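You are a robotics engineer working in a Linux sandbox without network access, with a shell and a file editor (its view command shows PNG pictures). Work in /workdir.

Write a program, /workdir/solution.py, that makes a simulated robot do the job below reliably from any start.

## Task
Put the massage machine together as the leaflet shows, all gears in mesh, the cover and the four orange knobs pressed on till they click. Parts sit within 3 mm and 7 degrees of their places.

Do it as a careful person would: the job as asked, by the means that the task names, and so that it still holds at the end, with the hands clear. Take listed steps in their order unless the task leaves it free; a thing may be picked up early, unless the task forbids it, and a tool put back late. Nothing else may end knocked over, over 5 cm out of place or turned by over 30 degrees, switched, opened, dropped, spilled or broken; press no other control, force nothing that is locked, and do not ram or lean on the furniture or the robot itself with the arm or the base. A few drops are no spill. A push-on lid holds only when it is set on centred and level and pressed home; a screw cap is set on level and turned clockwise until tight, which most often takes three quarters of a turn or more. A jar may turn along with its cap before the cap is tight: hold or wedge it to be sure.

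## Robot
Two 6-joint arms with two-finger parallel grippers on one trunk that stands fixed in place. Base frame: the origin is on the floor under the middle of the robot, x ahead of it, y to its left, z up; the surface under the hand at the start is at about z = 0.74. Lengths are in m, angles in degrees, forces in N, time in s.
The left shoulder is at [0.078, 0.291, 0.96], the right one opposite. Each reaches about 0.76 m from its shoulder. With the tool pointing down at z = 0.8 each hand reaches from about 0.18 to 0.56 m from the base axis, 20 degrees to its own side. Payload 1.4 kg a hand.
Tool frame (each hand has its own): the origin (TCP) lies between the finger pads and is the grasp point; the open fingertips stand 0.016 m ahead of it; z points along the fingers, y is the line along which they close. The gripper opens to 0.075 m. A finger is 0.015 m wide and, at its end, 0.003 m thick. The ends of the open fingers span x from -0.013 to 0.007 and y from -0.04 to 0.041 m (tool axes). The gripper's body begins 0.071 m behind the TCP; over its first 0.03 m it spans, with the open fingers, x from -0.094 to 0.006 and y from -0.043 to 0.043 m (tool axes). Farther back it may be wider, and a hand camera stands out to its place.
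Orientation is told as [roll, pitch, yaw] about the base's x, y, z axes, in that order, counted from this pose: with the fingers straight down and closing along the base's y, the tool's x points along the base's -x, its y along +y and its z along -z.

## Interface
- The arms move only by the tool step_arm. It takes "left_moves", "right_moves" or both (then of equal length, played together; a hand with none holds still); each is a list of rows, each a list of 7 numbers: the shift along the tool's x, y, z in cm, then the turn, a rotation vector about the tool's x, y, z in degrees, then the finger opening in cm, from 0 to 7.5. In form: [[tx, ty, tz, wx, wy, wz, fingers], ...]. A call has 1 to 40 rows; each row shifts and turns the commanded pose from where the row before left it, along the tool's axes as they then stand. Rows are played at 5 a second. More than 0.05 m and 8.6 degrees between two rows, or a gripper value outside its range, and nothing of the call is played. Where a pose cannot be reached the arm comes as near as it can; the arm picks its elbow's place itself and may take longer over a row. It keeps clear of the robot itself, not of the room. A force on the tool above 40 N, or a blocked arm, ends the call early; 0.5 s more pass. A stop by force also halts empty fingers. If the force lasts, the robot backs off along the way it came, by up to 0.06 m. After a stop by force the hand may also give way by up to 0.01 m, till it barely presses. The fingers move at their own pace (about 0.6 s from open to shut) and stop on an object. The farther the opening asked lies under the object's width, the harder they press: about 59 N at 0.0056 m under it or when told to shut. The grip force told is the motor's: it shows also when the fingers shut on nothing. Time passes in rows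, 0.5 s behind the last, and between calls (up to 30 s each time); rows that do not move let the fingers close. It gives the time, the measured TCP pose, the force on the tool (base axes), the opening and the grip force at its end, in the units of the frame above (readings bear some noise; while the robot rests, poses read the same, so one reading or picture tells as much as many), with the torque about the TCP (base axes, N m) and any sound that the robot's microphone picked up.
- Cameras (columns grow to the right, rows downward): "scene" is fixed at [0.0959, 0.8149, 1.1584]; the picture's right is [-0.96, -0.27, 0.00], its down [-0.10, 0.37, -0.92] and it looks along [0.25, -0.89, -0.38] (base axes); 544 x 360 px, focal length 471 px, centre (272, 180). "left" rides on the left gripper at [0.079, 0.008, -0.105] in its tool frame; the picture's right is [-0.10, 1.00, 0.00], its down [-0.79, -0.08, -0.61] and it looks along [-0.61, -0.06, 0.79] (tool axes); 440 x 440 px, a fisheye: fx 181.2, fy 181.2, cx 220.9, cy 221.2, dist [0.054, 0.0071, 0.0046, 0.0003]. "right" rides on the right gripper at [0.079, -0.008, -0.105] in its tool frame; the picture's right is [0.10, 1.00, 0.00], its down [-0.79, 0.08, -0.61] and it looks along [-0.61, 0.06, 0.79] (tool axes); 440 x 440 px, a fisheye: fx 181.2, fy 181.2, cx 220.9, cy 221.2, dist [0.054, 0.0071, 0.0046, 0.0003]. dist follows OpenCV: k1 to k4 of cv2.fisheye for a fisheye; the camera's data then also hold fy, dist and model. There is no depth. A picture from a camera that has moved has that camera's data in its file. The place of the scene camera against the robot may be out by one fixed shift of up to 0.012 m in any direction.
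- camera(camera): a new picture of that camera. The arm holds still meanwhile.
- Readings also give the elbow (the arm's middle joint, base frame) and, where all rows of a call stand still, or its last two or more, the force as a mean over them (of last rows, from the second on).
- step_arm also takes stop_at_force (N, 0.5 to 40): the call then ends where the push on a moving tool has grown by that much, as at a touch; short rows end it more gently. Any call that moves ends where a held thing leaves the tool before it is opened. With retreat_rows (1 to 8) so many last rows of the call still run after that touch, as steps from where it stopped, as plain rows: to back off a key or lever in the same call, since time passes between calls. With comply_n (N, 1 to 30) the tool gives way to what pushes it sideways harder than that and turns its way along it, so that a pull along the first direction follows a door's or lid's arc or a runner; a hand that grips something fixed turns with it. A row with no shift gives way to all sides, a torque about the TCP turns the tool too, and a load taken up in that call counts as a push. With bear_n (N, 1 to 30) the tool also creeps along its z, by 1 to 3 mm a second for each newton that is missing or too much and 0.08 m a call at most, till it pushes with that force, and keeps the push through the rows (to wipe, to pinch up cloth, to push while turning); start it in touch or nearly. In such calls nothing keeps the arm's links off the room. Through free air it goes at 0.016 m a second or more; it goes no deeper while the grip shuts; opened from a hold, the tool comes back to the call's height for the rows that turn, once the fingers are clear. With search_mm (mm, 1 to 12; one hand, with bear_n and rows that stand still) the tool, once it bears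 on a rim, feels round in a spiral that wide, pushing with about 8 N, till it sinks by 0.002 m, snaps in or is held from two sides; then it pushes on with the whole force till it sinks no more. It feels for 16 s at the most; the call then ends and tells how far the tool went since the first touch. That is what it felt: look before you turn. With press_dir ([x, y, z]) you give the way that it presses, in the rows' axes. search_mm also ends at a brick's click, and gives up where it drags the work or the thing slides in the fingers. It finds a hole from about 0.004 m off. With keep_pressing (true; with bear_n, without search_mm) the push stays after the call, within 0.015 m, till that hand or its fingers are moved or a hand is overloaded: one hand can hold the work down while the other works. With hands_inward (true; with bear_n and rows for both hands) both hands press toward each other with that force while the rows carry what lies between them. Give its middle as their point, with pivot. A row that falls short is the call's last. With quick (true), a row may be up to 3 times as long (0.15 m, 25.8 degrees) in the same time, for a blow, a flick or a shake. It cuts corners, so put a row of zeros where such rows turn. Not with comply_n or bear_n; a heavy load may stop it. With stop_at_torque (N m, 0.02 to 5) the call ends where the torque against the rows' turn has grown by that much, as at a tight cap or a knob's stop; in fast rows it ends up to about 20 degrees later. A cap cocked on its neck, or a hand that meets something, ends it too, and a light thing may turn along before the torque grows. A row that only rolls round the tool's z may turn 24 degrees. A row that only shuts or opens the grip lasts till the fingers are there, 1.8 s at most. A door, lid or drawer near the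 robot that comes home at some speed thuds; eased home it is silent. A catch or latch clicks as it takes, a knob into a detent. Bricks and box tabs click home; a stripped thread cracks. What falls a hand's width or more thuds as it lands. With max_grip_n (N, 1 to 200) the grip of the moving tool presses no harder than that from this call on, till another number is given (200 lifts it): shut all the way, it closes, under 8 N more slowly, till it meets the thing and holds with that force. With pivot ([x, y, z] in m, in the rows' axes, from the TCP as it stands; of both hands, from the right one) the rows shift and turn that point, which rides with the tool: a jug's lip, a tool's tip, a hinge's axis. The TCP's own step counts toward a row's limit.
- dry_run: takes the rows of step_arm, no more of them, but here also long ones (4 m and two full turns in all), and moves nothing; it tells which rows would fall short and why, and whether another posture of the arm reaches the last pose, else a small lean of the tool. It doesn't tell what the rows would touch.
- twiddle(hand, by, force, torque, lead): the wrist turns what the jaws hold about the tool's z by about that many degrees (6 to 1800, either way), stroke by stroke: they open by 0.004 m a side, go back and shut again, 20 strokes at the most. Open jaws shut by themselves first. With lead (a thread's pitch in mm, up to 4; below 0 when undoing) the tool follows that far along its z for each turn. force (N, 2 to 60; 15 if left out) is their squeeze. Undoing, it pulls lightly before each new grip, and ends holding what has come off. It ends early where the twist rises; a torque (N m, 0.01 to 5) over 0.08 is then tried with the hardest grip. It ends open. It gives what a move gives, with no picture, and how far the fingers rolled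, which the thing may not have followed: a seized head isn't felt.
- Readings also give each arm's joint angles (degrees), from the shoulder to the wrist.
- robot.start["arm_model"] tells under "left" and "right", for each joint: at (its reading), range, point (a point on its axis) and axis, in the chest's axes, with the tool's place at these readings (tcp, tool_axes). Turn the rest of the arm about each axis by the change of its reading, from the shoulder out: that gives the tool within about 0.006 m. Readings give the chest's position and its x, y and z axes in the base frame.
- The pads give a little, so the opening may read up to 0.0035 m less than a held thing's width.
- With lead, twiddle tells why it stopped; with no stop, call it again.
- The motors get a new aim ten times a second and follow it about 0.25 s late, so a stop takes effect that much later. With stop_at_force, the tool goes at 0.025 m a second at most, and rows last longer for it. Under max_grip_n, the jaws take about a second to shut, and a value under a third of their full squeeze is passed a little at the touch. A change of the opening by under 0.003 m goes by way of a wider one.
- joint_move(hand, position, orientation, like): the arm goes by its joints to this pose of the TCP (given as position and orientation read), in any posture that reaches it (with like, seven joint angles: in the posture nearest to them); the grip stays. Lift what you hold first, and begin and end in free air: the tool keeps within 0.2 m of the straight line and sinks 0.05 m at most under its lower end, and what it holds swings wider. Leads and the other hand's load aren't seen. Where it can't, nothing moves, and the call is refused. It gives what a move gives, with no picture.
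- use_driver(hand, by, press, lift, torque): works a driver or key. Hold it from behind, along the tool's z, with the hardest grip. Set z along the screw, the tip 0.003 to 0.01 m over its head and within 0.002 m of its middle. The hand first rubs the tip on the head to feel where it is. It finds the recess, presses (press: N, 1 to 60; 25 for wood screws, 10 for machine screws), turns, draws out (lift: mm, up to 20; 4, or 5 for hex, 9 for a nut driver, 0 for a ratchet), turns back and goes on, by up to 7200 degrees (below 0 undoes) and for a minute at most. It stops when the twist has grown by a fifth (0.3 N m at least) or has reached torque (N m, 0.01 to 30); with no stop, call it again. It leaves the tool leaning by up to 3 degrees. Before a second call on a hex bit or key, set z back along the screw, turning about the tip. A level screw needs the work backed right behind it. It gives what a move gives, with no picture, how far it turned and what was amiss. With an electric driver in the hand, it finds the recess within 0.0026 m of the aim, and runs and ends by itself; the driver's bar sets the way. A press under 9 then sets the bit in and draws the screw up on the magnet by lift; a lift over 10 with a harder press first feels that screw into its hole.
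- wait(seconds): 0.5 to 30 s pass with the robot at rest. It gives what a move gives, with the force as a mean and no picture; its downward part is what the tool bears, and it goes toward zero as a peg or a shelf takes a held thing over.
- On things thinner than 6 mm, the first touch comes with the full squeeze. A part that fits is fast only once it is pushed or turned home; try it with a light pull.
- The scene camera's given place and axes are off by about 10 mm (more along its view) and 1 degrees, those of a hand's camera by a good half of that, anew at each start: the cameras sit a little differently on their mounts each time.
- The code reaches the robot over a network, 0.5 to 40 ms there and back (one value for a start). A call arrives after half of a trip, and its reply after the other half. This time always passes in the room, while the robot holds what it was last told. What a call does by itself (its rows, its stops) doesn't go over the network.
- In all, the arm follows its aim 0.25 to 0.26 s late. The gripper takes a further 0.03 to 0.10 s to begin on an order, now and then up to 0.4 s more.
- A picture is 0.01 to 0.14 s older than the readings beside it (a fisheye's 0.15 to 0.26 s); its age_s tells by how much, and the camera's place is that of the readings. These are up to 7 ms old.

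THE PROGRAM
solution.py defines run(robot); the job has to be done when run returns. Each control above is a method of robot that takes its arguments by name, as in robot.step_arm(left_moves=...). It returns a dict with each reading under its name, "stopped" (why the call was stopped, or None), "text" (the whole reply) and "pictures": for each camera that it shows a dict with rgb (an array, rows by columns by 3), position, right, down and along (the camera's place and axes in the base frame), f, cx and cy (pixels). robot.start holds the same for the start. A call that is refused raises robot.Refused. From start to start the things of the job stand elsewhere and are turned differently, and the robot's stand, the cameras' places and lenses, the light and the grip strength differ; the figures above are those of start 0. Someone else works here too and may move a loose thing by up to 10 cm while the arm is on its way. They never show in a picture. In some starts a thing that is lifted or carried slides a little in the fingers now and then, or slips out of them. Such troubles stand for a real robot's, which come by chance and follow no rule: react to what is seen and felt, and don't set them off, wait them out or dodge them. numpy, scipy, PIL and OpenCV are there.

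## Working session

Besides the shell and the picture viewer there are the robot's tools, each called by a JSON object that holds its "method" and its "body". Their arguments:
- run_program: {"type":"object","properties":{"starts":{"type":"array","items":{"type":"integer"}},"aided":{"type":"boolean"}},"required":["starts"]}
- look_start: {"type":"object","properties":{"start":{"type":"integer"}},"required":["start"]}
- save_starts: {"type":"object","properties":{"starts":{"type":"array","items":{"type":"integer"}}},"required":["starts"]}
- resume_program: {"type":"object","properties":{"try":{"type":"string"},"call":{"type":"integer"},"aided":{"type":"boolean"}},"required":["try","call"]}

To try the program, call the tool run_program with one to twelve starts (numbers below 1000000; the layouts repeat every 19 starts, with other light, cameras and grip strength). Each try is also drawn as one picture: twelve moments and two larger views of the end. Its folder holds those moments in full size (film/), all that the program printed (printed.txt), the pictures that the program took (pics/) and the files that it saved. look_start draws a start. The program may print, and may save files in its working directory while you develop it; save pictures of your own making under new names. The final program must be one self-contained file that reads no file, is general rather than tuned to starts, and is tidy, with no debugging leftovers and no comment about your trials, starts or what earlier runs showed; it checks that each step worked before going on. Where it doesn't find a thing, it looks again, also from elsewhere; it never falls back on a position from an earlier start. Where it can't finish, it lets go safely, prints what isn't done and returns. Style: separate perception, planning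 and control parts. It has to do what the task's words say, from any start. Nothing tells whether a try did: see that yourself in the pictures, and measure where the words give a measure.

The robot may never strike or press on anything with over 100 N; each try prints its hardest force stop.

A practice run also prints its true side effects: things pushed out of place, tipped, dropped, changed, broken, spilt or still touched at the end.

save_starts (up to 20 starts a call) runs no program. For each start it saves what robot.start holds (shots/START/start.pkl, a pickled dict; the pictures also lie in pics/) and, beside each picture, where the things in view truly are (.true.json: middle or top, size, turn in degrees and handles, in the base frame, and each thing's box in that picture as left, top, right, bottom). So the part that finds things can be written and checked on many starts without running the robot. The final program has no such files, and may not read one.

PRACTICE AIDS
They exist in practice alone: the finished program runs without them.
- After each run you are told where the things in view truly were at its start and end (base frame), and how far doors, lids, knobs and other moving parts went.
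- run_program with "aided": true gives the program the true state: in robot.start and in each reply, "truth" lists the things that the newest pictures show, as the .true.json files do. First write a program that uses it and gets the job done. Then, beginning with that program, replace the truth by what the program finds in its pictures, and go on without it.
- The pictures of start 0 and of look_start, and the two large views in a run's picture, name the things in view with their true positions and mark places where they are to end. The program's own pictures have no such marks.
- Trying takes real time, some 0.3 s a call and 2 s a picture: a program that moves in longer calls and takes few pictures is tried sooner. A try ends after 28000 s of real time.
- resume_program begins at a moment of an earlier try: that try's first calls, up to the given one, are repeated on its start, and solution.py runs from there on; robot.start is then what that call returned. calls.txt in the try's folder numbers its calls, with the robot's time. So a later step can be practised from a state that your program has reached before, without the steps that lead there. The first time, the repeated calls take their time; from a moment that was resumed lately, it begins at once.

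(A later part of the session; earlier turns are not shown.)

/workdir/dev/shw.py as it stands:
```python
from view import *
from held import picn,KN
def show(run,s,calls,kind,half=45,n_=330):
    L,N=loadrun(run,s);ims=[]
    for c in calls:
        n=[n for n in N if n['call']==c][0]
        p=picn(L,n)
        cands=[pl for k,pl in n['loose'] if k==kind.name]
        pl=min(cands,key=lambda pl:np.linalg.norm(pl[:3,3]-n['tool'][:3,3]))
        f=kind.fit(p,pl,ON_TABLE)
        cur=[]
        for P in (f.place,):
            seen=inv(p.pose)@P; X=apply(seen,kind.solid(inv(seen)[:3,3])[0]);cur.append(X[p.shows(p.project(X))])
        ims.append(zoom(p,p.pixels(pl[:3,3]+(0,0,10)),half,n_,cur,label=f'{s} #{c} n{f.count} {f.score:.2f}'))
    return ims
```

```bash
cd /workdir && cat src/60_control.py src/30_shapes.py
```

```text
# ----------------------------------------------------------------------------
# Control: moving the soft arms to true poses
# ----------------------------------------------------------------------------
LAGS = np.radians([[0.22, 1.1, 0.4, 0.55, 0.45, 0.38],  # how far each joint stops short, turning back ...
                   [0.22, 0.75, 0.35, 0.55, 0.45, 0.38]])  # ... and turning on
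CREEP_LAGS = np.radians([0, 1.0, 0.55, -0.55, 0, 0])  # the same while the hand sinks slowly
KICKED = (0, 3, 4, 5)  # the joints that answer well to a short kick
KICK_DEAD = np.radians([0.45, 0, 0, 0.3, 0.55, 0.25])  # a kick moves a joint only beyond this ...
KICK_GAIN = np.array([0.37, 1, 1, 0.42, 0.5, 0.45])  # ... and then by this share
KICK_SCATTER = 0.08 * DEG
STRETCHED = -25 * DEG  # beyond this angle of the elbow the arm takes longer to come to rest


class Trouble(Exception):
    """A step did not go as planned."""


class Lost(Trouble):
    """A thing is not where it was."""


class Slipped(Lost):
    """A held thing has left the fingers."""


class Arm:
    def __init__(self, rig, hand):
        self.rig, self.hand, self.calibration = rig, hand, rig.calibration
        self.aim = self.reading()
        self.q, self.play = inverse(hand, self.aim), np.zeros(6)
        self.asked_opening, self.load, self.lags = 75.0, None, LAGS.copy()
        first = Picture(rig.reply["pictures"][hand])
        self.calibration.mounts[hand] = find_mount(first, hand, self.opening)[0]
        first.hide([apply(inv(self.calibration.mount(hand)), o) for o in gripper_outlines(self.opening)])
        self.gains, self.told_mounts = first.table_gains(), []

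    def _value(self, name):
        return self.rig.reply[f"{self.hand}_{name}"]

    def reading(self):
        turn = Rotation.from_euler("xyz", self._value("orientation"), degrees=True).as_matrix()
        return pose(turn @ DOWN, np.array(self._value("position")) * 1000)

    @property
    def opening(self):
        return self._value("grip_width") * 1000

    @property
    def tool(self):
        return self.calibration.tool(self.hand, self.q, self.play)

    @property
    def aimed(self):
        return inverse(self.hand, self.aim)

    def update(self, reading):
        q = inverse(self.hand, reading)
        if q is None:
            return
        way = np.linalg.norm(change(forward(self.hand, self.q), reading) * (1, 1, 1, 150, 150, 150))
        if way > 0.6:
            self.calibration.travelled(self.hand, way)
            self.play = np.clip(self.play + (q - self.q) / SLACK, -1, 1)
        self.q = q

    def picture(self):
        picture = Picture(self.rig.call("camera", camera=self.hand)["pictures"][self.hand], self.gains)
        self.told_mounts.append(change(nominal_mount(self.hand), inv(self.reading()) @ picture.told))
        self.update(picture.told @ inv(nominal_mount(self.hand) @ nudge(np.mean(self.told_mounts, 0))))
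        picture.pose = self.calibration.camera(self.hand, self.q, self.play)
        picture.hide([apply(inv(self.calibration.mount(self.hand)), o) for o in gripper_outlines(self.opening)])
        return picture

    def joints(self, tool):
        q = self.calibration.joints(self.hand, tool)
        if joint_room(q) < 0:
            raise Trouble(f"the {self.hand} hand cannot reach there")
        return q

    def rows(self, path):
        tools = [self.aim] + [forward(self.hand, q) for q in path]
        steps = [change(a, b) for a, b in zip(tools, tools[1:])]
        return [[*(s[:3] / 10).tolist(), *np.degrees(s[3:]).tolist(), self.asked_opening / 10] for s in steps]

    def step(self, path, **options):
        """Plays joint poses, one a row, and gives the reply."""
        reply = self.rig.call("step_arm", **{f"{self.hand}_moves": self.rows(path)}, **options)
        self.aim = forward(self.hand, path[-1])
        if reply["stopped"] or "out of reach" in reply["text"] or "bear_n" in options:
            self.anchor()
        if "left the tool" in (reply["stopped"] or ""):
            raise Slipped(f"a part slipped out of the {self.hand} hand")
        return reply

    def run(self, path, **options):
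        for first in range(0, len(path), 40):
            reply = self.step(path[first:first + 40], **options)
            if reply["stopped"] or "out of reach" in reply["text"]:
                raise Trouble(f"the {self.hand} hand was stopped: {reply['stopped'] or 'out of reach'}")

    def anchor(self):
        """Sets the command to where the arm stands."""
        self.aim = self.reading()
        self.rig.call("joint_move", hand=self.hand, position=self._value("position"),
                      orientation=self._value("orientation"), like=self._value("joint angles"))

    def spaced(self, stations, step):
        """Rows along straight lines in joint space, easing out slowly enough for the soft arm not to swing."""
        stations = [self.aimed] + list(stations)
        dense = np.vstack([np.linspace(a, b, 8, endpoint=False) for a, b in zip(stations, stations[1:])]
                          + [stations[-1]])
        tools = [forward(self.hand, q) for q in dense]
        moves = np.array([change(a, b) for a, b in zip(tools, tools[1:])])
        needs = (np.linalg.norm(moves[:, :3], axis=1) / step, np.linalg.norm(moves[:, 3:], axis=1) / (7.5 * DEG),
                 np.abs(np.diff(dense, axis=0))[:, :3].max(1) / (5 * DEG))
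        rows = np.r_[0, np.cumsum(np.max(needs, 0) + 1e-9)]
        for count in itertools.count(1):
            pace = np.minimum(np.minimum(0.5 * np.arange(1, count + 1), 0.25 * np.arange(count, 0, -1)), 1)
            if pace.sum() >= rows[-1]:
                marks = np.cumsum(pace) / pace.sum() * rows[-1]
                return list(np.stack([np.interp(marks, rows, column) for column in dense.T], 1))

    def move(self, *tools, step=40.0):
        """Goes through these poses, aiming beyond each by the joints' lag, and learns that lag anew."""
        stations, last, play, joints = [], self.q, self.play, np.arange(6)
        for tool in tools:
            q = self.joints(tool)
            play = np.clip(play + (q + SLACK * play - last) / (0.5 * SLACK), -1, 1)
            leg, last = q + SLACK * play - last, q + SLACK * play
            stations.append(last + np.tanh(leg / (0.2 * DEG)) * self.lags[(leg > 0) * 1, joints])
        path, before = self.spaced(stations, step), self.q
        self.run(path + path[-1:] * (3 if last[2] < STRETCHED else 1))
        swung = ((self.q - before) * np.sign(leg) > 0.6 * DEG) & (np.abs(leg) > 0.2 * DEG)
        used = (leg[swung] > 0) * 1, joints[swung]
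        lags = np.clip((self.aimed - self.q) * np.sign(leg), 0, 2 * LAGS[0])[swung]
        self.lags[used] += 0.6 * (lags - self.lags[used])

    def straight(self, tool, step=20.0):
        start = self.tool
        count = 1 + int(np.linalg.norm(change(start, tool)[:3]) / 15)
        self.move(*[between(start, tool, (k + 1) / count) for k in range(count)], step=step)

    def trim(self, tool, tolerance, rounds=3):
        """Kicks the joints that help most, till the fingertips or the load's foot lie within the tolerance."""
        level = pose(at=(tool @ (self.load.place if self.load else shift(z=16)))[:3, 3])

        def miss(q):
            return change(level, self.calibration.tool(self.hand, q, self.play) @ inv(tool) @ level) * (1, 1, 0, 20, 20, 30)

        for _ in range(rounds):
            error = miss(self.q)
            slope = np.array([miss(self.q + 1e-4 * axis) - error for axis in np.eye(6)]).T / 1e-4
            best, wanted = error @ error, np.zeros(6)
            for count in (1, 2, 3):
                for joints in itertools.combinations(KICKED, count):
                    used = np.isin(range(6), joints)
                    turns = -np.linalg.lstsq(slope * used, error, rcond=None)[0] * used
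                    cost = np.sum((error + slope @ turns) ** 2) + np.sum((slope * used * (KICK_SCATTER + 0.2 * np.abs(turns))) ** 2)
                    if cost < best:
                        best, wanted = cost, turns
            if error @ error < tolerance ** 2 or not wanted.any():
                return
            way = np.sign(wanted)
            wanted = np.clip(wanted + SLACK * (way - self.play) * np.abs(way), -1.2 * DEG, 1.2 * DEG)
            rest = np.where(way == 0, self.aimed, self.q + wanted)
            kick = np.where(way == 0, rest, self.q + wanted / KICK_GAIN + way * KICK_DEAD)
            self.run([kick, rest, np.where(np.arange(6) == 3, wanted + self.aimed, rest)])

    def grip(self, opening, **options):
        self.asked_opening = float(np.clip(opening, 0, 75))
        self.run([self.aimed] * 2, **options)

    def bear(self, force, rows=8, shifts=()):
        """Presses straight down with a force, meanwhile shifting the tool's pose in the base frame."""
        start = self.calibration.tool(self.hand, self.q)
        down = change(forward(self.hand, self.q), forward(self.hand, self.joints(shift(z=-5) @ start)))[:3]
        path = [self.joints(move @ start) + CREEP_LAGS for move in shifts] or [self.q + CREEP_LAGS]
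        self.step(path + path[-1:] * (rows - len(path)), bear_n=force, press_dir=unit(down).tolist())

    def can_pass(self, tools):
        """Asks the robot whether the arm gets through these poses without meeting itself."""
        stations = [self.aimed] + [self.calibration.joints(self.hand, tool) for tool in tools]
        if min(joint_room(q) for q in stations) < 0:
            return False
        path = [q for a, b in zip(stations, stations[1:]) for q in np.linspace(a, b, 4)[1:]]
        reply = self.rig.call("dry_run", **{f"{self.hand}_moves": self.rows(path)})
        return "would fall short" not in reply["text"]


class Rig:
    """The robot with its latest readings."""

    def __init__(self, robot, calibration):
        self.robot, self.reply, self.calibration = robot, robot.start, calibration
        self.clicks = 0
        self.arms = {hand: Arm(self, hand) for hand in SIDE}

    def call(self, name, **arguments):
        try:
            reply = getattr(self.robot, name)(**arguments)
        except self.robot.Refused as refusal:
            raise Trouble(f"{name} was refused: {refusal}") from refusal
        self.clicks += any(sound in str(reply.get("heard")) for sound in ("snap", "click"))
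        if "left_position" in reply:
            self.reply = reply
            for arm in self.arms.values():
                arm.update(arm.reading())
        return reply
# ----------------------------------------------------------------------------
# Perception: the shapes of the fingers and of the machine's parts
# ----------------------------------------------------------------------------
FINGER = np.array([(5.5, 0, 16), (5.5, 2.85, 16), (4.7, 7.1, -6.3), (6.4, 14.3, -29.3), (6.9, 23.2, -52.3),
                   (6.9, 26, -62), (-20, 26, -62), (-60, 2.5, -62), (-51.8, 2.46, -35.3),
                   (-22.7, 0.33, -3.3), (-5.9, 0, 16)])
MOTOR_RING = (-15.1, 27.8)
POSTS = (-60.15, -15.05, 15.05, 60.15)


def nominal_mount(hand):
    along = unit(np.array([-0.61, -0.0612 * SIDE[hand], 0.79]))
    right = np.array([-0.1 * SIDE[hand], 0.995, 0])
    right = unit(right - along * (right @ along))
    return pose(np.c_[right, np.cross(along, right), along], (79, 8 * SIDE[hand], -105.2))


def gripper_outlines(opening):
    """Polygons in the tool's axes that cover the gripper in its own camera's picture."""
    outlines = [np.array([(7, -44, -60), (7, 44, -60), (-12, 50, -110), (-12, 34, -200),
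                          (-12, -34, -200), (-12, -50, -110)], float)]
    for s in (1, -1):
        finger = (FINGER + (0, opening / 2, 0)) * (1, s, 1)
        outlines += [finger, np.vstack([finger[:6], (6.9, s * (opening / 2 + 1), -62)])]
    return outlines


def fingers_shape(opening):
    edges = (((5.5, 3.15, 14), (4.7, 7.1, -6.3), 7), ((4.7, 7.6, -8.3), (6.4, 14.3, -29.3), 8),
             ((6.4, 14.3, -29.3), (6.9, 23.2, -52.3), 10), ((5.5, 0.5, 16), (5.5, 1.1, 16), 3),
             ((-4.9, 0, 16), (3.5, 0, 16), 3), ((-22.7, 0.33, -3.3), (-6.9, 0, 15), 8),
             ((-51.8, 2.46, -35.3), (-22.7, 0.33, -3.3), 10))
    points, tangents, kinds = join([line(a, b, n, LIGHT) for a, b, n in edges])
    points = points + (0, opening / 2, 0)
    both = join([(points, tangents, kinds), (points * (1, -1, 1), tangents * (-1, 1, -1), kinds)])
    return lambda eye: both


def seen_over_rim(points, eye):
    at_rim = points + (50 - points[:, 2:]) / (eye[2] - points[:, 2:]) * (eye - points)
    return (np.abs(at_rim[:, 0]) < 105) & (np.abs(at_rim[:, 1]) < 70)


def housing_shape():
    outer, inner = rounded(109.2, 74.45, 14.4, 50, COOL), rounded(106.7, 71.95, 11.9, 50, DARK)
    foot = rounded(107.6, 72.85, 14.4, 0.4, COOL, 6.5)
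    fittings = [arc(MOTOR_RING, 17.95, 18.05, 36, RIDGE), line((-39.7, -27.8, 8.3), (-37.95, 11.9, 8.3), 12, VALLEY),
                line((39.6, -27.8, 8.3), (36, 17.9, 8.3), 14, VALLEY), line((34, 20.5, 8.3), (7.9, 29, 8.3), 10, VALLEY)]
    for s in (1, -1):
        fittings += [line((s * 27.9, -31.8, 18.2), (s * 27.9, -53.7, 18.2), 10, RIDGE),
                     line((s * 14, -29.8, 18.2), (s * 26, -29.8, 18.2), 6, RIDGE),
                     line((s * 14, -55.7, 18.2), (s * 26, -55.7, 18.2), 6, RIDGE)]
    fittings = join(fittings)

    def shape(eye):
        return join([only(outer, facing(outer, eye) < -0.02), inner, only(foot, facing(foot, eye) > 0.05),
                     only(fittings, seen_over_rim(fittings[0], eye))])
    return shape


def closed_shape(drives, discs):
    """The housing with its cover on, and with drive gears and discs at these places."""
    lid, brim = rounded(110, 75, 14.3, 53.3, GREY, 4), rounded(110, 75, 14.3, 53.3, STEP)
    foot = rounded(107.6, 72.85, 14.4, 0.4, GREY, 6.5)
    top = Solid(Prism(oblong(10.5, 49.6, 1.6, (20, 4)), 53.3, 68),
                *[Prism(circle(11.1, drive[:2, 3], 24), 53.3, 59.2) for drive in drives],
                *[Prism(circle(8, drive[:2, 3], 12), 59.2, 69.2, NONE, NONE) for drive in drives])

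    def shape(eye):
        edges = join([only(lid, facing(lid, eye) < -0.02), only(brim, facing(brim, eye) >= -0.02),
                      only(foot, facing(foot, eye) > 0.1), top(eye)])
        for disc, level in itertools.product(discs, (0, 6)):
            points = edges[0]
            share = np.maximum(disc[2, 3] + level - points[:, 2:], 0) / (eye[2] - points[:, 2:])
            edges = only(edges, np.linalg.norm((points + share * (eye - points) - disc[:3, 3])[:, :2], axis=1) > 45)
        for disc in discs:
            high, low = (arc(disc[:2, 3], 42.6, disc[2, 3] + z, 56, DARK) for z in (6, 0))
            edges = join([edges, only(high, facing(high, eye) < 0), only(low, facing(low, eye) > 0.05)])
        return edges
    return shape


def disc_shape(disc, knob, places):
    """A disc with knobs at these places on it."""
    def shape(eye):
        balls = [(knob(eye - at), at) for at in places]
        return join([disc(eye)] + [(points + at, tangents, kinds) for (points, tangents, kinds), at in balls])
    return shape


def square_edges(eye):
    """The edges that show of the square end of a drive gear's shaft."""
    curves = []
    for turn in map(rot_z, np.arange(4) * np.pi / 2):
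        shown = (eye @ turn)[:2] > 6
        side = [line((5.5, -5.5, 41.5), (5.5, 5.5, 41.5), 8, STEP)]
        side += [line((6, -6, 32), (6, 6, 32), 8, STEP)] if shown[0] else []
        side += [line((5.7, 5.7, 32.5), (5.7, 5.7, 40.5), 6, STEP)] if shown.any() else []
        curves.append([vectors @ turn.T for vectors in join(side)[:2]])
    return join(curves)


def square_votes(picture, seen):
    """How well the square end of a drive gear's shaft follows the picture's edges, turned on tooth by tooth."""
    votes, shifts = [], np.array(list(itertools.product(np.linspace(-1, 1, 5), repeat=2)))[:, None]
    for tooth in range(6):
        turned = seen @ pose(rot_z(tooth * 15 * DEG))
        points, tangents = square_edges(inv(turned)[:3, 3])
        pixels = picture.project(apply(turned, points))
        along = picture.project(apply(turned, points + tangents)) - pixels

        def contrast(way):
            a, b = (np.log(np.maximum(picture.sample(pixels + shifts + s * way), 0) + 15) for s in (0.75, -0.75))
            return np.linalg.norm(a - b, axis=-1)

        right, wrong = contrast(unit(along)[:, ::-1] * (1, -1)), contrast(unit(along))
        agreement = np.hypot(right, wrong) ** 0.2 * np.cos(np.minimum(4 * np.arctan2(wrong, right), np.pi))
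        votes.append((agreement @ (np.linalg.norm(along, axis=1) * picture.shows(pixels))).max())
    return np.array(votes)
```

```bash
cd /workdir && cat src/45_scene.py src/00_head.py; cat dev/harness.py; cat dev/sum.py
```

```text
# ----------------------------------------------------------------------------
# Perception: what is known of the scene, and what a picture adds to it
# ----------------------------------------------------------------------------
HOUSING_SHAPE = housing_shape()
HOUSING_BOX = Prism(oblong(110, 75, 14.5, (2, 2)), 0, 50)
TABLE_LOW, TABLE_HIGH = np.array([140, -560]), np.array([790, 560])
FIRM = (0.4, 0.3, 0.2, 0.004, 0.02, 0.01)  # how far a held part gives at the fingertips ...
TIPPED = (4, 0.5, 0.2, 0.012, 0.07, 0.015)  # ... and how far once it has tipped


class Part:
    """`place` is in the base frame while the part is loose, the tool's while held, the housing's once mounted."""

    def __init__(self, kind, place):
        self.kind, self.place = kind, place
        self.sure = True  # whether it has been seen since it was gripped
        self.votes = np.zeros(6)  # of a drive gear: for the tooth that its square shaft points to

    def hulls(self, frame=np.eye(4)):
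        return [apply(frame @ self.place, hull) for hull in self.kind.solid.hulls()]

    def weigh_turn(self, picture, fit):
        """Settles how a drive gear's shaft is turned, by all pictures of it so far."""
        if self.kind is DRIVE:
            self.votes = self.votes + square_votes(picture, fit.seen)
            tooth = self.votes.argmax()
            self.place, self.votes = self.place @ pose(rot_z(tooth * 15 * DEG)), np.roll(self.votes, -tooth)


class Scene:
    def __init__(self):
        self.calibration = Calibration()
        self.machine_found = False
        self.leaflet = self.platform = None
        self.loose, self.mounted = [], []
        self.footing = []  # spots known to be on the table

    @property
    def housing(self):
        return self.calibration.housing

    @property
    def cover(self):
        return next((part for part in self.mounted if part.kind is COVER), None)

    def machine_shape(self):
        drives, discs = ([part.place for part in self.mounted if part.kind is kind] for kind in (DRIVE, DISC))
        return closed_shape(drives, discs) if self.cover else HOUSING_SHAPE

    def machine_height(self):
        return max([HOUSING_BOX.high] + [part.place[2, 3] + part.kind.solid.height for part in self.mounted])

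    def mounted_hulls(self, kinds=KINDS):
        return [hull for part in self.mounted if part.kind in kinds for hull in part.hulls(self.housing)]

    def foreseen(self, seats, kept):
        """The scene as it will be when these seats are filled, with loose parts of one kind kept."""
        future, kinds = copy.copy(self), {seat.kind for seat in seats} - {kept}
        future.mounted = self.mounted + [Part(seat.kind, seat.drawn) for seat in seats]
        future.loose = [part for part in self.loose if part.kind not in kinds]
        return future

    def track_machine(self, picture, arm):
        """Fits the machine near where it is expected, and learns from it where the hand truly is.

        Returns whether enough of it was seen to be sure of its place.
        """
        seen, doubt = self.calibration.expect(arm.hand, arm.q, arm.play)
        if not self.machine_found or picture.steepness(self.housing[:3, 3]) < 0.45:
            return False
        clear = picture.without(self.mounted_hulls([KNOB] if self.cover else KINDS))
        fit = fit_edges(clear, seen, self.machine_shape(), 4 * doubt, WIDEST)
        miss = change(seen, fit.seen)
        moved = miss @ np.linalg.solve(doubt + np.linalg.pinv(fit.info), miss) > 30
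        sure = fit.both_ways(35 if moved else 18) > 0.37 and fit.share(least=90 if moved else 60) > 0.45
        if sure and moved:
            self.calibration.loosen_housing((5, 5, 0.03))
        if sure or (fit.share(least=50) > 0.55 and not moved):
            self.calibration.learn(arm.hand, arm.q, arm.play, fit)
        return sure

    def search_machine(self, picture, arm):
        """Seeks the machine all over the picture."""
        guesses = [flat(x, y, yaw + turn) for x, y, yaw in box_places(picture, TABLE + 51, 10) for turn in (0, np.pi)]
        if self.mounted:
            guesses = [g for g in guesses if np.cos(yaw_of(g) - yaw_of(self.housing)) > 0]
        spread = (30, 30, 3, 0.01, 0.01, 0.1) if self.mounted else (30, 30, 30, 0.1, 0.1, 0.1)
        fits = [fit_edges(picture, inv(picture.pose) @ g, self.machine_shape(), spread, WIDEST) for g in guesses]
        fits = [f for f in fits if f.share(least=200) > 0.5 and f.both_ways(45) > 0.37
                and (self.mounted or f.share(RIDGE, VALLEY) > 0.35)]
        if not fits:
            return False
        fit = max(fits, key=lambda f: f.share(least=200) + f.share(RIDGE, VALLEY))
        self.calibration.set_housing(picture.pose @ fit.seen)
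        self.calibration.learn(arm.hand, arm.q, arm.play, fit)
        self.machine_found = True
        return True

    def machine_hulls(self):
        return [apply(self.housing, np.vstack([HOUSING_BOX.at(0), HOUSING_BOX.at(54)]))] + self.mounted_hulls()

    def table_only(self, picture):
        """The picture without the machine, the leaflet and the platform."""
        face = leaflet_points(self.leaflet, np.linspace(-215, 215, 12), np.linspace(3, 310, 8)[:, None])
        return picture.without([face.reshape(-1, 3)] + self.machine_hulls()).without_platform(self.platform)

    def view_of(self, picture, place):
        """The picture without what may stand in front of a place on the table."""
        part, eye = apply(inv(self.housing), [place[:3, 3], picture.pose[:3, 3]])[:, :2]
        in_front = (np.minimum(np.abs(part), eye * np.sign(part)) > HOUSING_BOX.outline.max(0)).any()
        return picture.without([] if in_front else self.machine_hulls()).without_platform(self.platform)

    def past_walls(self, picture, place):
        """The picture without those walls of the housing that may hide a part at this place in it."""
        x, y, z = np.abs(apply(inv(self.housing), place[:3, 3]))
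        low, high = (apply(self.housing, HOUSING_BOX.at(level)) for level in (0, HOUSING_BOX.high))
        near = facing((low, np.roll(low, -1, 0) - low), picture.pose[:3, 3]) > 0
        panels = np.stack([low, high, np.roll(high, -1, 0), np.roll(low, -1, 0)], 1)
        return picture.without(panels[near] if x < 105 and y < 70 and z < 42 else [])

    def missing(self, kind):
        return kind.count - sum(part.kind is kind for part in self.mounted + self.loose)

    def take_stock(self, pictures):
        """Finds all that stands on the table anew."""
        if self.leaflet is None:
            self.leaflet, self.platform = find_leaflet(pictures), find_platform(pictures)
        pictures, self.loose = [self.table_only(picture) for picture in pictures], []
        for kind in KINDS:
            if self.missing(kind):
                places = find_parts(pictures, kind, TABLE_LOW, TABLE_HIGH, self.missing(kind))
                self.loose += [Part(kind, place) for place in places]
        for part, picture in itertools.product([part for part in self.loose if part.kind is DRIVE], pictures):
            fit = DRIVE.fit(picture, part.place, (3, 3, 1, 0.006, 0.006, 0.03))
            if fit.share(least=100) > 0.5 and np.linalg.norm(fit.seen[:3, 3]) < 300:
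                part.weigh_turn(picture, fit)
        self.footing += [point[:2] for part in self.loose for point in np.vstack(part.hulls())]

    def see_loose(self, picture, part, turn_known):
        """Fits a loose part where it is expected. Returns whether it is there."""
        picture, kind, place = self.view_of(picture, part.place), part.kind, upright(part.place)
        if turn_known:
            fits = [kind.fit(picture, place @ shift(*at), (4, 4, 1, 0.006, 0.006, 0.05))
                    for at in ((0, 0), *circle(5, count=4))]
            fit = max(fits, key=kind.match)
        else:
            fit = kind.seek(picture, place)
        if kind.match(fit) < 0.67:
            return False
        moved = change(place, fit.place)
        teeth = round(moved[5] / (15 * DEG)) if kind is DRIVE else 0
        place = upright(fit.place) @ pose(rot_z(-teeth * 15 * DEG))
        fit = kind.fit(picture, place, (6, 6, 1.3, 0.004, 0.004, 0.05), 0.012)
        part.place = upright(fit.place) @ shift(z=fit.place[2, 3] - TABLE)
        part.votes = part.votes * (np.linalg.norm(moved[:2]) < 10)
        part.weigh_turn(picture, fit)
        return True

    def hides(self, picture, part):
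        """Whether the platform or the machine covers much of a loose part."""
        pixels = picture.pixels(np.vstack(part.hulls()))
        return self.view_of(picture, part.place).shows(pixels).sum() < 0.6 * picture.shows(pixels).sum()

    def seek_loose(self, picture, part):
        """Seeks a part that is no longer in its place round about it."""
        at = part.place[:2, 3]
        others = [other.place[:2, 3] for other in self.loose if other is not part]
        for place in find_parts([self.table_only(picture)], part.kind, at - 130, at + 130, part.kind.count):
            if all(np.linalg.norm(place[:2, 3] - other) > 25 for other in others):
                part.place, part.votes = place, np.zeros(6)
                return True
        return False

    def see_gripped(self, picture, arm):
        """Finds how a part that has not been lifted yet lies in the shut fingers."""
        part = arm.load
        part.place[1, 3] -= apply(part.place, (0, 0, part.kind.level))[1]
        fit = part.kind.fit(picture, arm.tool @ part.place, (2, 2, 0.7, 0.01, 0.01, 0.1), 0.02)
        part.sure = fit.share(least=25) > 0.35 and not self.hides(picture, Part(part.kind, fit.place))
        if part.sure:
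            part.place = inv(arm.tool) @ fit.place
            part.weigh_turn(picture, fit)
        return part.sure

    def see_held(self, picture, arm):
        """Follows a part that may have slid down or tipped in the fingers. Returns whether it was seen."""
        part, tips = arm.load, shift(z=14)
        picture = self.past_walls(picture, arm.tool @ part.place)
        sliding = covariance((0, 0, 3, 0, 0, 0) if part.sure else (2, 2, 3, 0, 0, 0.1))

        def fit(slid, tipped, spread, size_doubt, passes):
            place = arm.tool @ tips @ pose(rot_y(tipped * DEG)) @ inv(arm.tool @ tips) @ shift(z=-slid) @ arm.tool
            doubt = doubt_at(inv(part.place) @ tips, spread) + sliding
            return part.kind.fit(picture, place @ part.place, doubt, size_doubt, passes)

        fits = [fit(slid, 0, FIRM, 0.04 if part.sure else 0.015, NARROW) for slid in (0, 5, 10)]
        if part.kind is COVER and fits[0].share() < 0.62:
            fits += [fit(slid, tipped, TIPPED, 0.01, WIDEST) for slid in (0, 7, 13) for tipped in range(-32, 33, 8)]
        best = max(fits, key=lambda f: f.share(least=25) + 0.05 * (f is fits[0]))
        seen = best.share(least=25) > (0.46 if part.kind is COVER else 0.35)
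        if seen:
            part.place, part.sure = inv(arm.tool) @ best.place, True
        return seen

    def see_in_seat(self, picture, kind, goal):
        """Place in the housing of a part that stands at or straight over its goal, or None."""
        picture = self.past_walls(picture, self.housing @ goal)
        fits = [kind.fit(picture, self.housing @ shift(z=z) @ goal, (0.6, 0.6, 3, 0.01, 0.01, 0.08))
                for z in (0, 5, 10)]
        fit = max(fits, key=lambda f: f.share(least=25))
        return inv(self.housing) @ fit.place if fit.share(least=25) > 0.3 else None

    def see_disc_turn(self, picture, disc):
        """Finds anew, by its pins and its knobs, how a mounted disc is turned."""
        knobs = [part for part in self.mounted
                 if part.kind is KNOB and np.linalg.norm((part.place - disc.place)[:2, 3]) < DISC.solid.radius]
        shape = disc_shape(DISC.solid, KNOB.solid, [apply(inv(disc.place), knob.place[:3, 3]) for knob in knobs])
        seen = inv(picture.pose) @ self.housing @ disc.place
        fits = [fit_edges(picture, seen @ pose(rot_z(turn * DEG)), shape, (0.7, 0.7, 0.7, 0.015, 0.015, 0.08), NARROW)
                for turn in (0, -8, 8, -16, 16)]
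        fit = max(fits, key=lambda f: f.share(LIGHT, RED, least=100) + 0.02 * (f is fits[0]))
        if fit.share(LIGHT, RED, least=100) > 0.1:
            turn = disc.place @ pose(rot_z(yaw_of(inv(seen) @ fit.seen))) @ inv(disc.place)
            for part in knobs + [disc]:
                part.place = turn @ part.place
"""Assembles the massage machine with two arms and their hand cameras."""
import contextlib
import copy
import dataclasses
import functools
import itertools

import cv2
import numpy as np
from scipy.spatial.transform import Rotation
import pickle, os, time, traceback, builtins
np.set_printoptions(precision=1,suppress=True,linewidth=200)
def print(*a,**k):
    with open('dev.txt','a') as f: builtins.print(*a,**k,file=f)
U=np.array([1,1,1,57.3,57.3,57.3])
class Logged:
    def __init__(s,robot): s._r=robot; s.start=robot.start; s.Refused=robot.Refused; s.log=[('start',{},robot.start)]; s.notes=[]
    def __getattr__(s,name):
        if name.startswith('__'): raise AttributeError(name)
        def f(**k):
            r=getattr(s._r,name)(**k); s.log.append((name,k,r))
            extra={a:b for a,b in r.items() if not a.startswith(('left_','right_','chest','left joints','right joints')) and a not in('text','time','pictures','truth','taken') and not a.startswith('stopped in') and b is not None}
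            if name!='dry_run' and extra or name=='dry_run' and 'would fall' in r['text']: print(f"  #{len(s.log)-1} t{r.get('time')}",name,{a:b for a,b in k.items() if 'moves' not in a and a!='press_dir'},str(extra)[:230])
            return r
        return f
    def note(s,**k): s.notes.append(dict(k,call=len(s.log)-1))
    def save(s): pickle.dump((s.log,s.notes),open('log.pkl','wb'))
WORD={'battery':'battery','motor':'motor','idler':'idler','drive gear':'drive','cover':'cover','disc':'disc','knob':'knob'}
def true_rel(job,kind,near):
    "true place of the part of this kind nearest to `near` (housing frame)"
    T=job.rig.reply.get('truth') or []
    H=[t for t in T if 'housing' in t['name']]
    if H: job.trueH=flat(H[0]['centre'][0]*1e3,H[0]['centre'][1]*1e3,H[0]['yaw']*DEG)
    if not T or not hasattr(job,'trueH'): return None
    C=[(apply(inv(job.trueH),np.array(t['centre'])*1e3)-(0,0,t['size'][2]*500),t) for t in T if WORD[kind.name] in t['name']]
    if not C: return None
    c,t=min(C,key=lambda c:np.linalg.norm(c[0]-near[:3,3]))
    return np.r_[c-near[:3,3],wrap(t['yaw']*DEG-yaw_of(job.trueH)-yaw_of(near),kind.period)/DEG,t['tilt']]
def wrap_method(cls,name,after=None,before=None):
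    old=getattr(cls,name)
    def new(self,*a,**k):
        if before: before(self,*a,**k)
        r=old(self,*a,**k)
        if after: after(self,r,*a,**k)
        return r
    setattr(cls,name,new)
JOB=[None]
def ncall(): return len(JOB[0].rig.robot.log)-1
def held_line(job,arm,tag):
    ins=getattr(job,'ins',None)
    if arm.load is None or ins is None or ins.turn is None: return
    g=ins.goal
    m=inv(job.scene.housing)@arm.tool@arm.load.place
    e=np.r_[m[:3,3]-g[:3,3],change(pose(g[:3,:3]),pose(m[:3,:3]))[3:]/DEG]
    print(f'  #{ncall()} {tag} est',e,'true',true_rel(job,arm.load.kind,g) if tag[:4] in('look','held') else '','F',np.array(arm._value('wrist_force')),'w%.1f'%arm.opening)
def after_look(job,r,arm,*a,**k):
    job.rig.robot.note(kind='look',hand=arm.hand,q=arm.q,play=arm.play,pose=r[0].pose,tool=arm.tool,housing=job.scene.housing,seen=r[1],opening=arm.opening,gains=arm.gains,
        load=arm.load and (arm.load.kind.name,arm.load.place),mounted=[(p.kind.name,p.place) for p in job.scene.mounted],loose=[(p.kind.name,p.place) for p in job.scene.loose])
    held_line(job,arm,'look' if r[1] else 'look(no machine)')
wrap_method(Hands,'look',after_look)
wrap_method(Scene,'see_held',lambda s,r,p,arm:held_line(JOB[0],arm,'held' if r else 'held(not seen)'))
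wrap_method(Scene,'see_gripped',lambda s,r,p,arm:print(f'  #{ncall()} gripped',r,'w%.1f'%arm.opening,arm.load.place[:3,3]))
wrap_method(Scene,'see_loose',lambda s,r,p,part,k:print(f'  #{ncall()} loose',r,part.place[:2,3],round(yaw_of(part.place)/DEG),'true-est',true_rel(JOB[0],part.kind,inv(s.housing)@part.place)))
wrap_method(Scene,'take_stock',lambda s,r,*a:print('stock',[(p.kind.name[:3],*p.place[:2,3].round().astype(int).tolist()) for p in s.loose],'housing',s.housing[:2,3],round(yaw_of(s.housing)/DEG),'missing',[k.name for k in KINDS if s.missing(k)]))
wrap_method(Scene,'see_disc_turn',lambda s,r,p,d:print(f'  #{ncall()} disc turn %.1f -> %.1f'%(d.y0/DEG,yaw_of(d.place)/DEG),'true-est',true_rel(JOB[0],DISC,d.place)),lambda s,p,d:setattr(d,'y0',yaw_of(d.place)))
wrap_method(Arm,'trim',lambda arm,r,tool,*a,**k:print(f'  #{ncall()} trim',arm.miss0,'->',(arm.tool@shift(z=16)-tool@shift(z=16))[:3,3],change(tool,arm.tool)[3:]/DEG,'n',ncall()-arm.n0),
    lambda arm,tool,*a,**k:arm.__dict__.update(n0=ncall(),miss0=(arm.tool@shift(z=16)-tool@shift(z=16))[:3,3]))
wrap_method(Arm,'bear',lambda arm,r,*a,**k:held_line(JOB[0],arm,'bear%g%s'%(a[0],'w' if len(a)>2 else '')))
wrap_method(Part,'weigh_turn',lambda s,r,p,f:s.kind is DRIVE and print('  votes',s.votes))
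def before_pick(job,plan):
    job.ins=None;job.plan=plan
    print(f"#{ncall()} t{job.rig.reply['time']:.0f} PICK {plan.part.kind.name} {plan.hand} lean {plan.lean/DEG:.0f} heading {wrap(plan.heading)/DEG:.0f} width {plan.grip.width} cost {plan.cost:.1f}",'via table' if plan.stops else '')
wrap_method(Hands,'pick',None,before_pick)
def before_grip(arm,opening,**k):
    if opening==0 and not JOB[0].ins: print(f'  #{ncall()} at grasp',change(JOB[0].plan.grasp(),arm.tool)[:2],'z %.1f'%(arm.tool-JOB[0].plan.grasp())[2,3])
wrap_method(Arm,'grip',None,before_grip)
wrap_method(Insertion,'__init__',lambda s,r,*a:setattr(JOB[0],'ins',s))
wrap_method(Scene,'see_in_seat',lambda s,r,p,kind,goal:print(f'  #{ncall()} home?' if any(a.load for a in JOB[0].rig.arms.values()) else 'DONE',kind.name,None if r is None else change(goal,r)*U,'true',true_rel(JOB[0],kind,goal)))
wrap_method(Insertion,'press',None,lambda s,f:print('PRESS',f))
wrap_method(Hands,'__init__',lambda job,r,*a:JOB.__setitem__(0,job))
_run=run
def run(robot):
    robot=Logged(robot)
    try: _run(robot)
    except Exception: print(traceback.format_exc());builtins.print('CRASH')
    finally: robot.save()
import sys,glob,re
run=int(sys.argv[1])
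for d in sorted(glob.glob(f'/workdir/runs/{run:03d}_start*'),key=lambda d:int(d.split('start')[1])):
    if sys.argv[2:] and d.split('start')[1] not in sys.argv[2:]: continue
    o=[]
    try: lines=open(d+'/dev.txt').read().split('\n')
    except OSError: continue
    for l in lines:
        m=re.match(r'#(\d+) t(\d+) PICK (\w+).*?(left|right) lean (-?\d+).*width ([\d.]+)',l)
        if m: o.append(f" {m[3][:3]}{m[4][0].upper()}{m[5]}{'w' if m[6]=='52' else ''}{'*' if 'via' in l else ''}:")
        elif re.search(r'bear\d+w',l): o.append('w')
        elif re.search(r'bear\d+',l): o.append('b')
        elif "'snap'" in l or "'click'" in l: o.append('!')
        elif "'heard'" in l or 'stopped' in l: o.append('<'+l.split()[0]+l[l.rfind('{'):][:70]+'>')
        elif 'no machine' in l: o.append('n')
        elif 'held(not' in l: o.append('h')
        elif 'gripped False' in l: o.append('g')
        elif 'loose False' in l: o.append('l')
        elif l.startswith('DONE'): o.append('?' if 'None' in l else '')
        elif l.startswith('PRESS'): o.append('p')
        elif l.startswith(('SETBACK','Trying','Stopped','Could not','Traceback')) or 'Error' in l: o.append(' ['+l.replace('Trying again, because ','')[:70]+']')
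        elif l.startswith('stock') and not l.endswith('[]'): o.append(' {'+l[l.rfind('missing'):]+'}')
    print(d.split('start')[1]+':',''.join(o)[:900])
```

```bash
cd /workdir && python dev/sum.py 23 && grep -n "PICK idler" -A14 runs/023_start28/dev.txt | cut -c1-200 | head -90; cat dev/stock.py; cat tmp/ed.py
```

```text
1:  batR30w:b motL0:l [the motor is not between the fingers.]l [the motor is no longer in its place.] motL0:b idlL0:b idlR40*: [the idler was not gripped.] idlR40*: idlL10:b driL20:b driR30:gb covR20:nn!b disL0:b disL20:b knoL0:bp! knoL10:bp! knoL10:bwbp! knoL20:!b
3:  batR0w:bwb motL0: [the motor slipped out of the fingers.] motL0:b idlL0:b idlR0:b knoR-4*:lg knoR-4*:lg driL0:b driR0:b covR0:nn!b disL0:b disL-8:b knoL0:bp! knoL0:bp! knoL10:bp! knoL-8:lg!b
9:  batR40*: batR0w:b motR20:b idlR20:b idlR50*:g idlR0:b driL40*: driR0:b [no drive gear was found within reach.] driR40*:g driR10:b covR10:nnb!b disL30:b disL50*:g disR10:b knoR20:b!w knoR20:bp! knoR10:bp! knoL20*: knoR10:bp!
14:  batR20w:b motL10:b idlL30:b idlR20:b driL20:bl driL20:b covR10:nn!b disL0:nnbn disL0:b knoL0:bp! knoL0:bp! knoL10:!b knoL10:bp!
21:  batR20w:bw motL30:gb idlL20:b idlR30:b driL20:b driR30:b covR10:nn!b disL10:b disL30*: disR0:b knoR10:bp! knoL10:!b knoR10:bp! knoR20:bp!
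22:  batR0w:b motL0:b idlL0:b idlR0:b knoR0*:lg knoR-4*:lg driL0:b driR0:b covR0:nnb!w disL0:b disL-8:b knoL0:bp! knoL0:bp! knoL-8:lg!b knoR-8:lgbp!
25:  batL50w*:g batL10w:bw motL30: [the motor was not gripped.] motL30:b idlL10:b idlR20:b driR30:gb driL30:b covR10:nn!b disL0:b disL20:b knoL10:bp! knoL0:bp! knoR10:bp! knoR30:bpp!
27:  batR0w:b motR0:b idlR0:b idlL10:b knoL0*:lg driL0:b driR0:b covR0:nn!b disR0:b disR0:b knoR0:bp! knoL0:bp! knoL0:bp! knoR-8:!b
28:  batR40*: batR0w:b motR20:b idlR20:b idlR50*: [the idler was not gripped.]l [the idler is no longer in its place.] {missing ['idler']} {missing ['idler']} {missing ['idler']} [no idler was found within reach.] {missing ['idler']} {missing ['idler']} {missing ['idler']} [no idler was found within reach.] {missing ['idler']} {missing ['idler']} {missing ['idler']} [no idler was found within reach.] {missing ['idler']} {missing ['idler']} {missing ['idler']} [no idler was found within reach.] {missing ['idler']} {missing ['idler']} {missing ['idler']} [no idler was found within reach.] {missing ['idler']} {missing ['idler']} {missing ['idler']} [no idler was found within reach.] {missing ['idler']} {missing ['idler']} {missing ['idler']} [Stopped, because no idler was found within reach. Not in place: idler,]
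30:  batR50*: batR20:bb motR30:gb idlR20:b idlL20:b driL30:b driR30:b covR10:nn!b disL10:b disR20:b knoR10:bp! knoL10:bp! knoR10:bp! knoR10:!b
33:  batR20w:b motL0:b idlR20:b idlL30:b driL20:b driL30:b covR10:nnb!w disL0:b disL0:b knoL0:bp! knoL0:!b knoL10:bp! knoL10:bp!
36:  batR30:bw motL30:b idlL30:b idlR20:b driR30:gbn driR40*:g driR20:b covR0:nn!b disR10:b disL0*: disR0:b knoR10:bp! knoR10:bp! knoR10:bp! knoR30:bp!
42:#94 t174 PICK idler right lean 20 heading 17 width 16 cost 2.2 
43-  #96 loose True [451.6  67.4] 16 true-est [ 0.7 -3.2 -0.3  1.3  0. ]
44-  #97 trim [0.9 2.7 4.7] -> [ 0.5 -1.6  1.7] [ 0.3 -0.4 -0.9] n 1
45-  #98 trim [-0.3 -0.6  1.5] -> [-0.3 -0.6  1.5] [0.1 0.1 0.1] n 0
46-  #98 at grasp [-0.1 -0.5] z 1.5
47-  #100 gripped True w14.7 [ 5.1 -0.5 28.3]
48-  #103 look est [ 1.  -0.3 32.9 -0.1  0.   0.1] true [ 1.  -1.5 33.3  1.9  1. ] F [-5.6 -2.3 -0.5] w14.7
49-  #103 held est [ 1.  -0.5 32.9 -0.   0.7  0.1] true [ 1.  -1.5 33.3  1.9  1. ] F [-5.6 -2.3 -0.5] w14.7
50-  #105 look est [ 0.4  0.7 16.6  0.2  0.  -0.1] true [ 0.  -0.5 17.3  1.9  1. ] F [-0.7 -0.9  2.1] w14.7
51-  #105 held est [ 0.4  0.6 16.7  0.2  0.4 -0. ] true [ 0.  -0.5 17.3  1.9  1. ] F [-0.7 -0.9  2.1] w14.7
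52-  #108 trim [ 0.7 -0.4 -0.3] -> [-0.5 -0.3 -3.7] [-0.1  0.6  0.3] n 3
53-  #110 bear6 est [-0.3  1.  -0.4  0.2  0.3 -0.3] true  F [-1.8 -0.8 -0.2] w14.7
54-  #111 look est [-0.1  0.9 -0.4  0.3  0.4 -0.3] true [ 0.  -0.5  0.3  1.9  2. ] F [-1.8 -0.8 -0.2] w14.7
55-  #111 home? idler [-0.  -0.1  0.5  0.1  0.   0.3] true [ 0.  -0.5  0.3  1.9  2. ]
56-DONE idler [-0.2  0.4  0.9 -0.  -0.1  1.1] true [-1.  -0.4 -0.7  1.9  0. ]
--
58:#117 t208 PICK idler right lean 50 heading 14 width 16 cost 4.1 via table
59-  #119 loose True [ 708.5 -389. ] -1 true-est [-1.2  3.2 -0.4  0.6  0. ]
60-  #119 trim [-0.6 -0.7 -1.8] -> [-0.6 -0.7 -1.8] [ 0.1 -0.2  0.3] n 0
61-  #120 trim [-1.  -0.8 -1. ] -> [-1.  -0.8 -1. ] [0.1 0.2 0.2] n 0
62-  #120 at grasp [ 1.5 -0.5] z -0.9
63-Trying again, because the idler was not gripped.
64-  #126 loose False [ 708.5 -389. ] -1 true-est [-33.4 112.4  -0.4  12.6   0. ]
65-Trying again, because the idler is no longer in its place.
66-stock [('dri', 658, 146), ('dri', 666, -119), ('cov', 514, -381), ('dis', 422, 208), ('dis', 663, 6), ('kno', 578, 173), ('kno', 370, -78), ('kno', 381, -142), ('kno', 384, -206)] housing [ 510.7 -
67-stock [('dri', 666, -119), ('dri', 658, 146), ('cov', 512, -381), ('dis', 423, 208), ('dis', 663, 5), ('kno', 579, 172), ('kno', 370, -78), ('kno', 379, -142), ('kno', 383, -207)] housing [ 510.5 -
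68-  votes [-3.6 -6.5 -5.9 -8.3 -8.6 -5.9]
69-stock [('dri', 666, -120), ('dri', 657, 146), ('cov', 513, -380), ('dis', 422, 207), ('dis', 660, 6), ('kno', 578, 172), ('kno', 379, -143), ('kno', 382, -207), ('kno', 370, -78)] housing [ 510.5 -
70-Trying again, because no idler was found within reach.
71-  votes [ 0.5 -7.3 -8.7 -6.8 -1.9 -0.6]
72-stock [('dri', 659, 146), ('dri', 667, -120), ('cov', 513, -381), ('dis', 423, 207), ('dis', 662, 5), ('kno', 372, -78), ('kno', 578, 173), ('kno', 384, -206), ('kno', 381, -142)] housing [ 511.  -
import sys;sys.path.insert(0,'/workdir/dev')
from shw import *
def survey(run,s,a=0,count=14):
    L,N=loadrun(run,s);N=[n for n in N if n['call']>=a][:count]
    sc=Scene();h=N[-1]['housing'];sc.calibration.state[72:]=h[0,3],h[1,3],yaw_of(h)
    P=[picn(L,n) for n in N]
    sc.leaflet,sc.platform=find_leaflet(P),find_platform(P)
    sc.mounted=[Part(KN[k],pl) for k,pl in N[-1]['mounted']]
    return sc,P
def explain(sc,P,kind,at):
    P=[sc.table_only(p) for p in P]
    axes=[np.arange(a-80,a+80,2.) for a in at];pts=np.stack(np.meshgrid(*axes,TABLE+kind.level),-1)[:,:,0]
    V=[TopView(p,pts) for p in P];S=[kind.spot(v) for v in V]
    marks=cv2.GaussianBlur(sum(v.weight*np.maximum(s,0) for v,s in zip(V,S))/(sum(v.weight for v in V)+.1),(0,0),1)
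    print('mark',marks[33:48,33:48].max(),'w',np.array([v.weight[40,40] for v in V]),'spot',np.array([s[35:46,35:46].max() for s in S]))
    ims=[]
    for i in np.argsort([-v.weight[40,40] for v in V])[:4]:
        f=kind.seek(P[i],flat(*at));print(i,'share %.2f'%f.share(least=40),f.count,f.place[:3,3])
        X=apply(f.seen,kind.solid(inv(f.seen)[:3,3])[0]);X=X[P[i].shows(P[i].project(X))]
        ims.append(zoom(P[i],P[i].pixels(np.r_[at,750]),60,330,[X],label=i,gain=1.1))
    save(grid(ims,4))
if __name__=='__main__':
    run,s,a=map(int,sys.argv[1:4]);explain(*survey(run,s,a),KN[sys.argv[4]],list(map(float,sys.argv[5:7])))
def sub(f,a,b,n=1):
    f='/workdir/src/'+f if not f.startswith(('/','dev')) else f
    s=open(f).read(); assert s.count(a)>=1,(f,a); open(f,'w').write(s.replace(a,b) if n==0 else s.replace(a,b,n))
def between(f,a,b,new):
    "replaces from the start of a up to (not including) b"
    f='/workdir/src/'+f if not f.startswith(('/','dev')) else f
    s=open(f).read(); i=s.index(a); j=s.index(b,i+1) if b else len(s); open(f,'w').write(s[:i]+new+s[j:])
```

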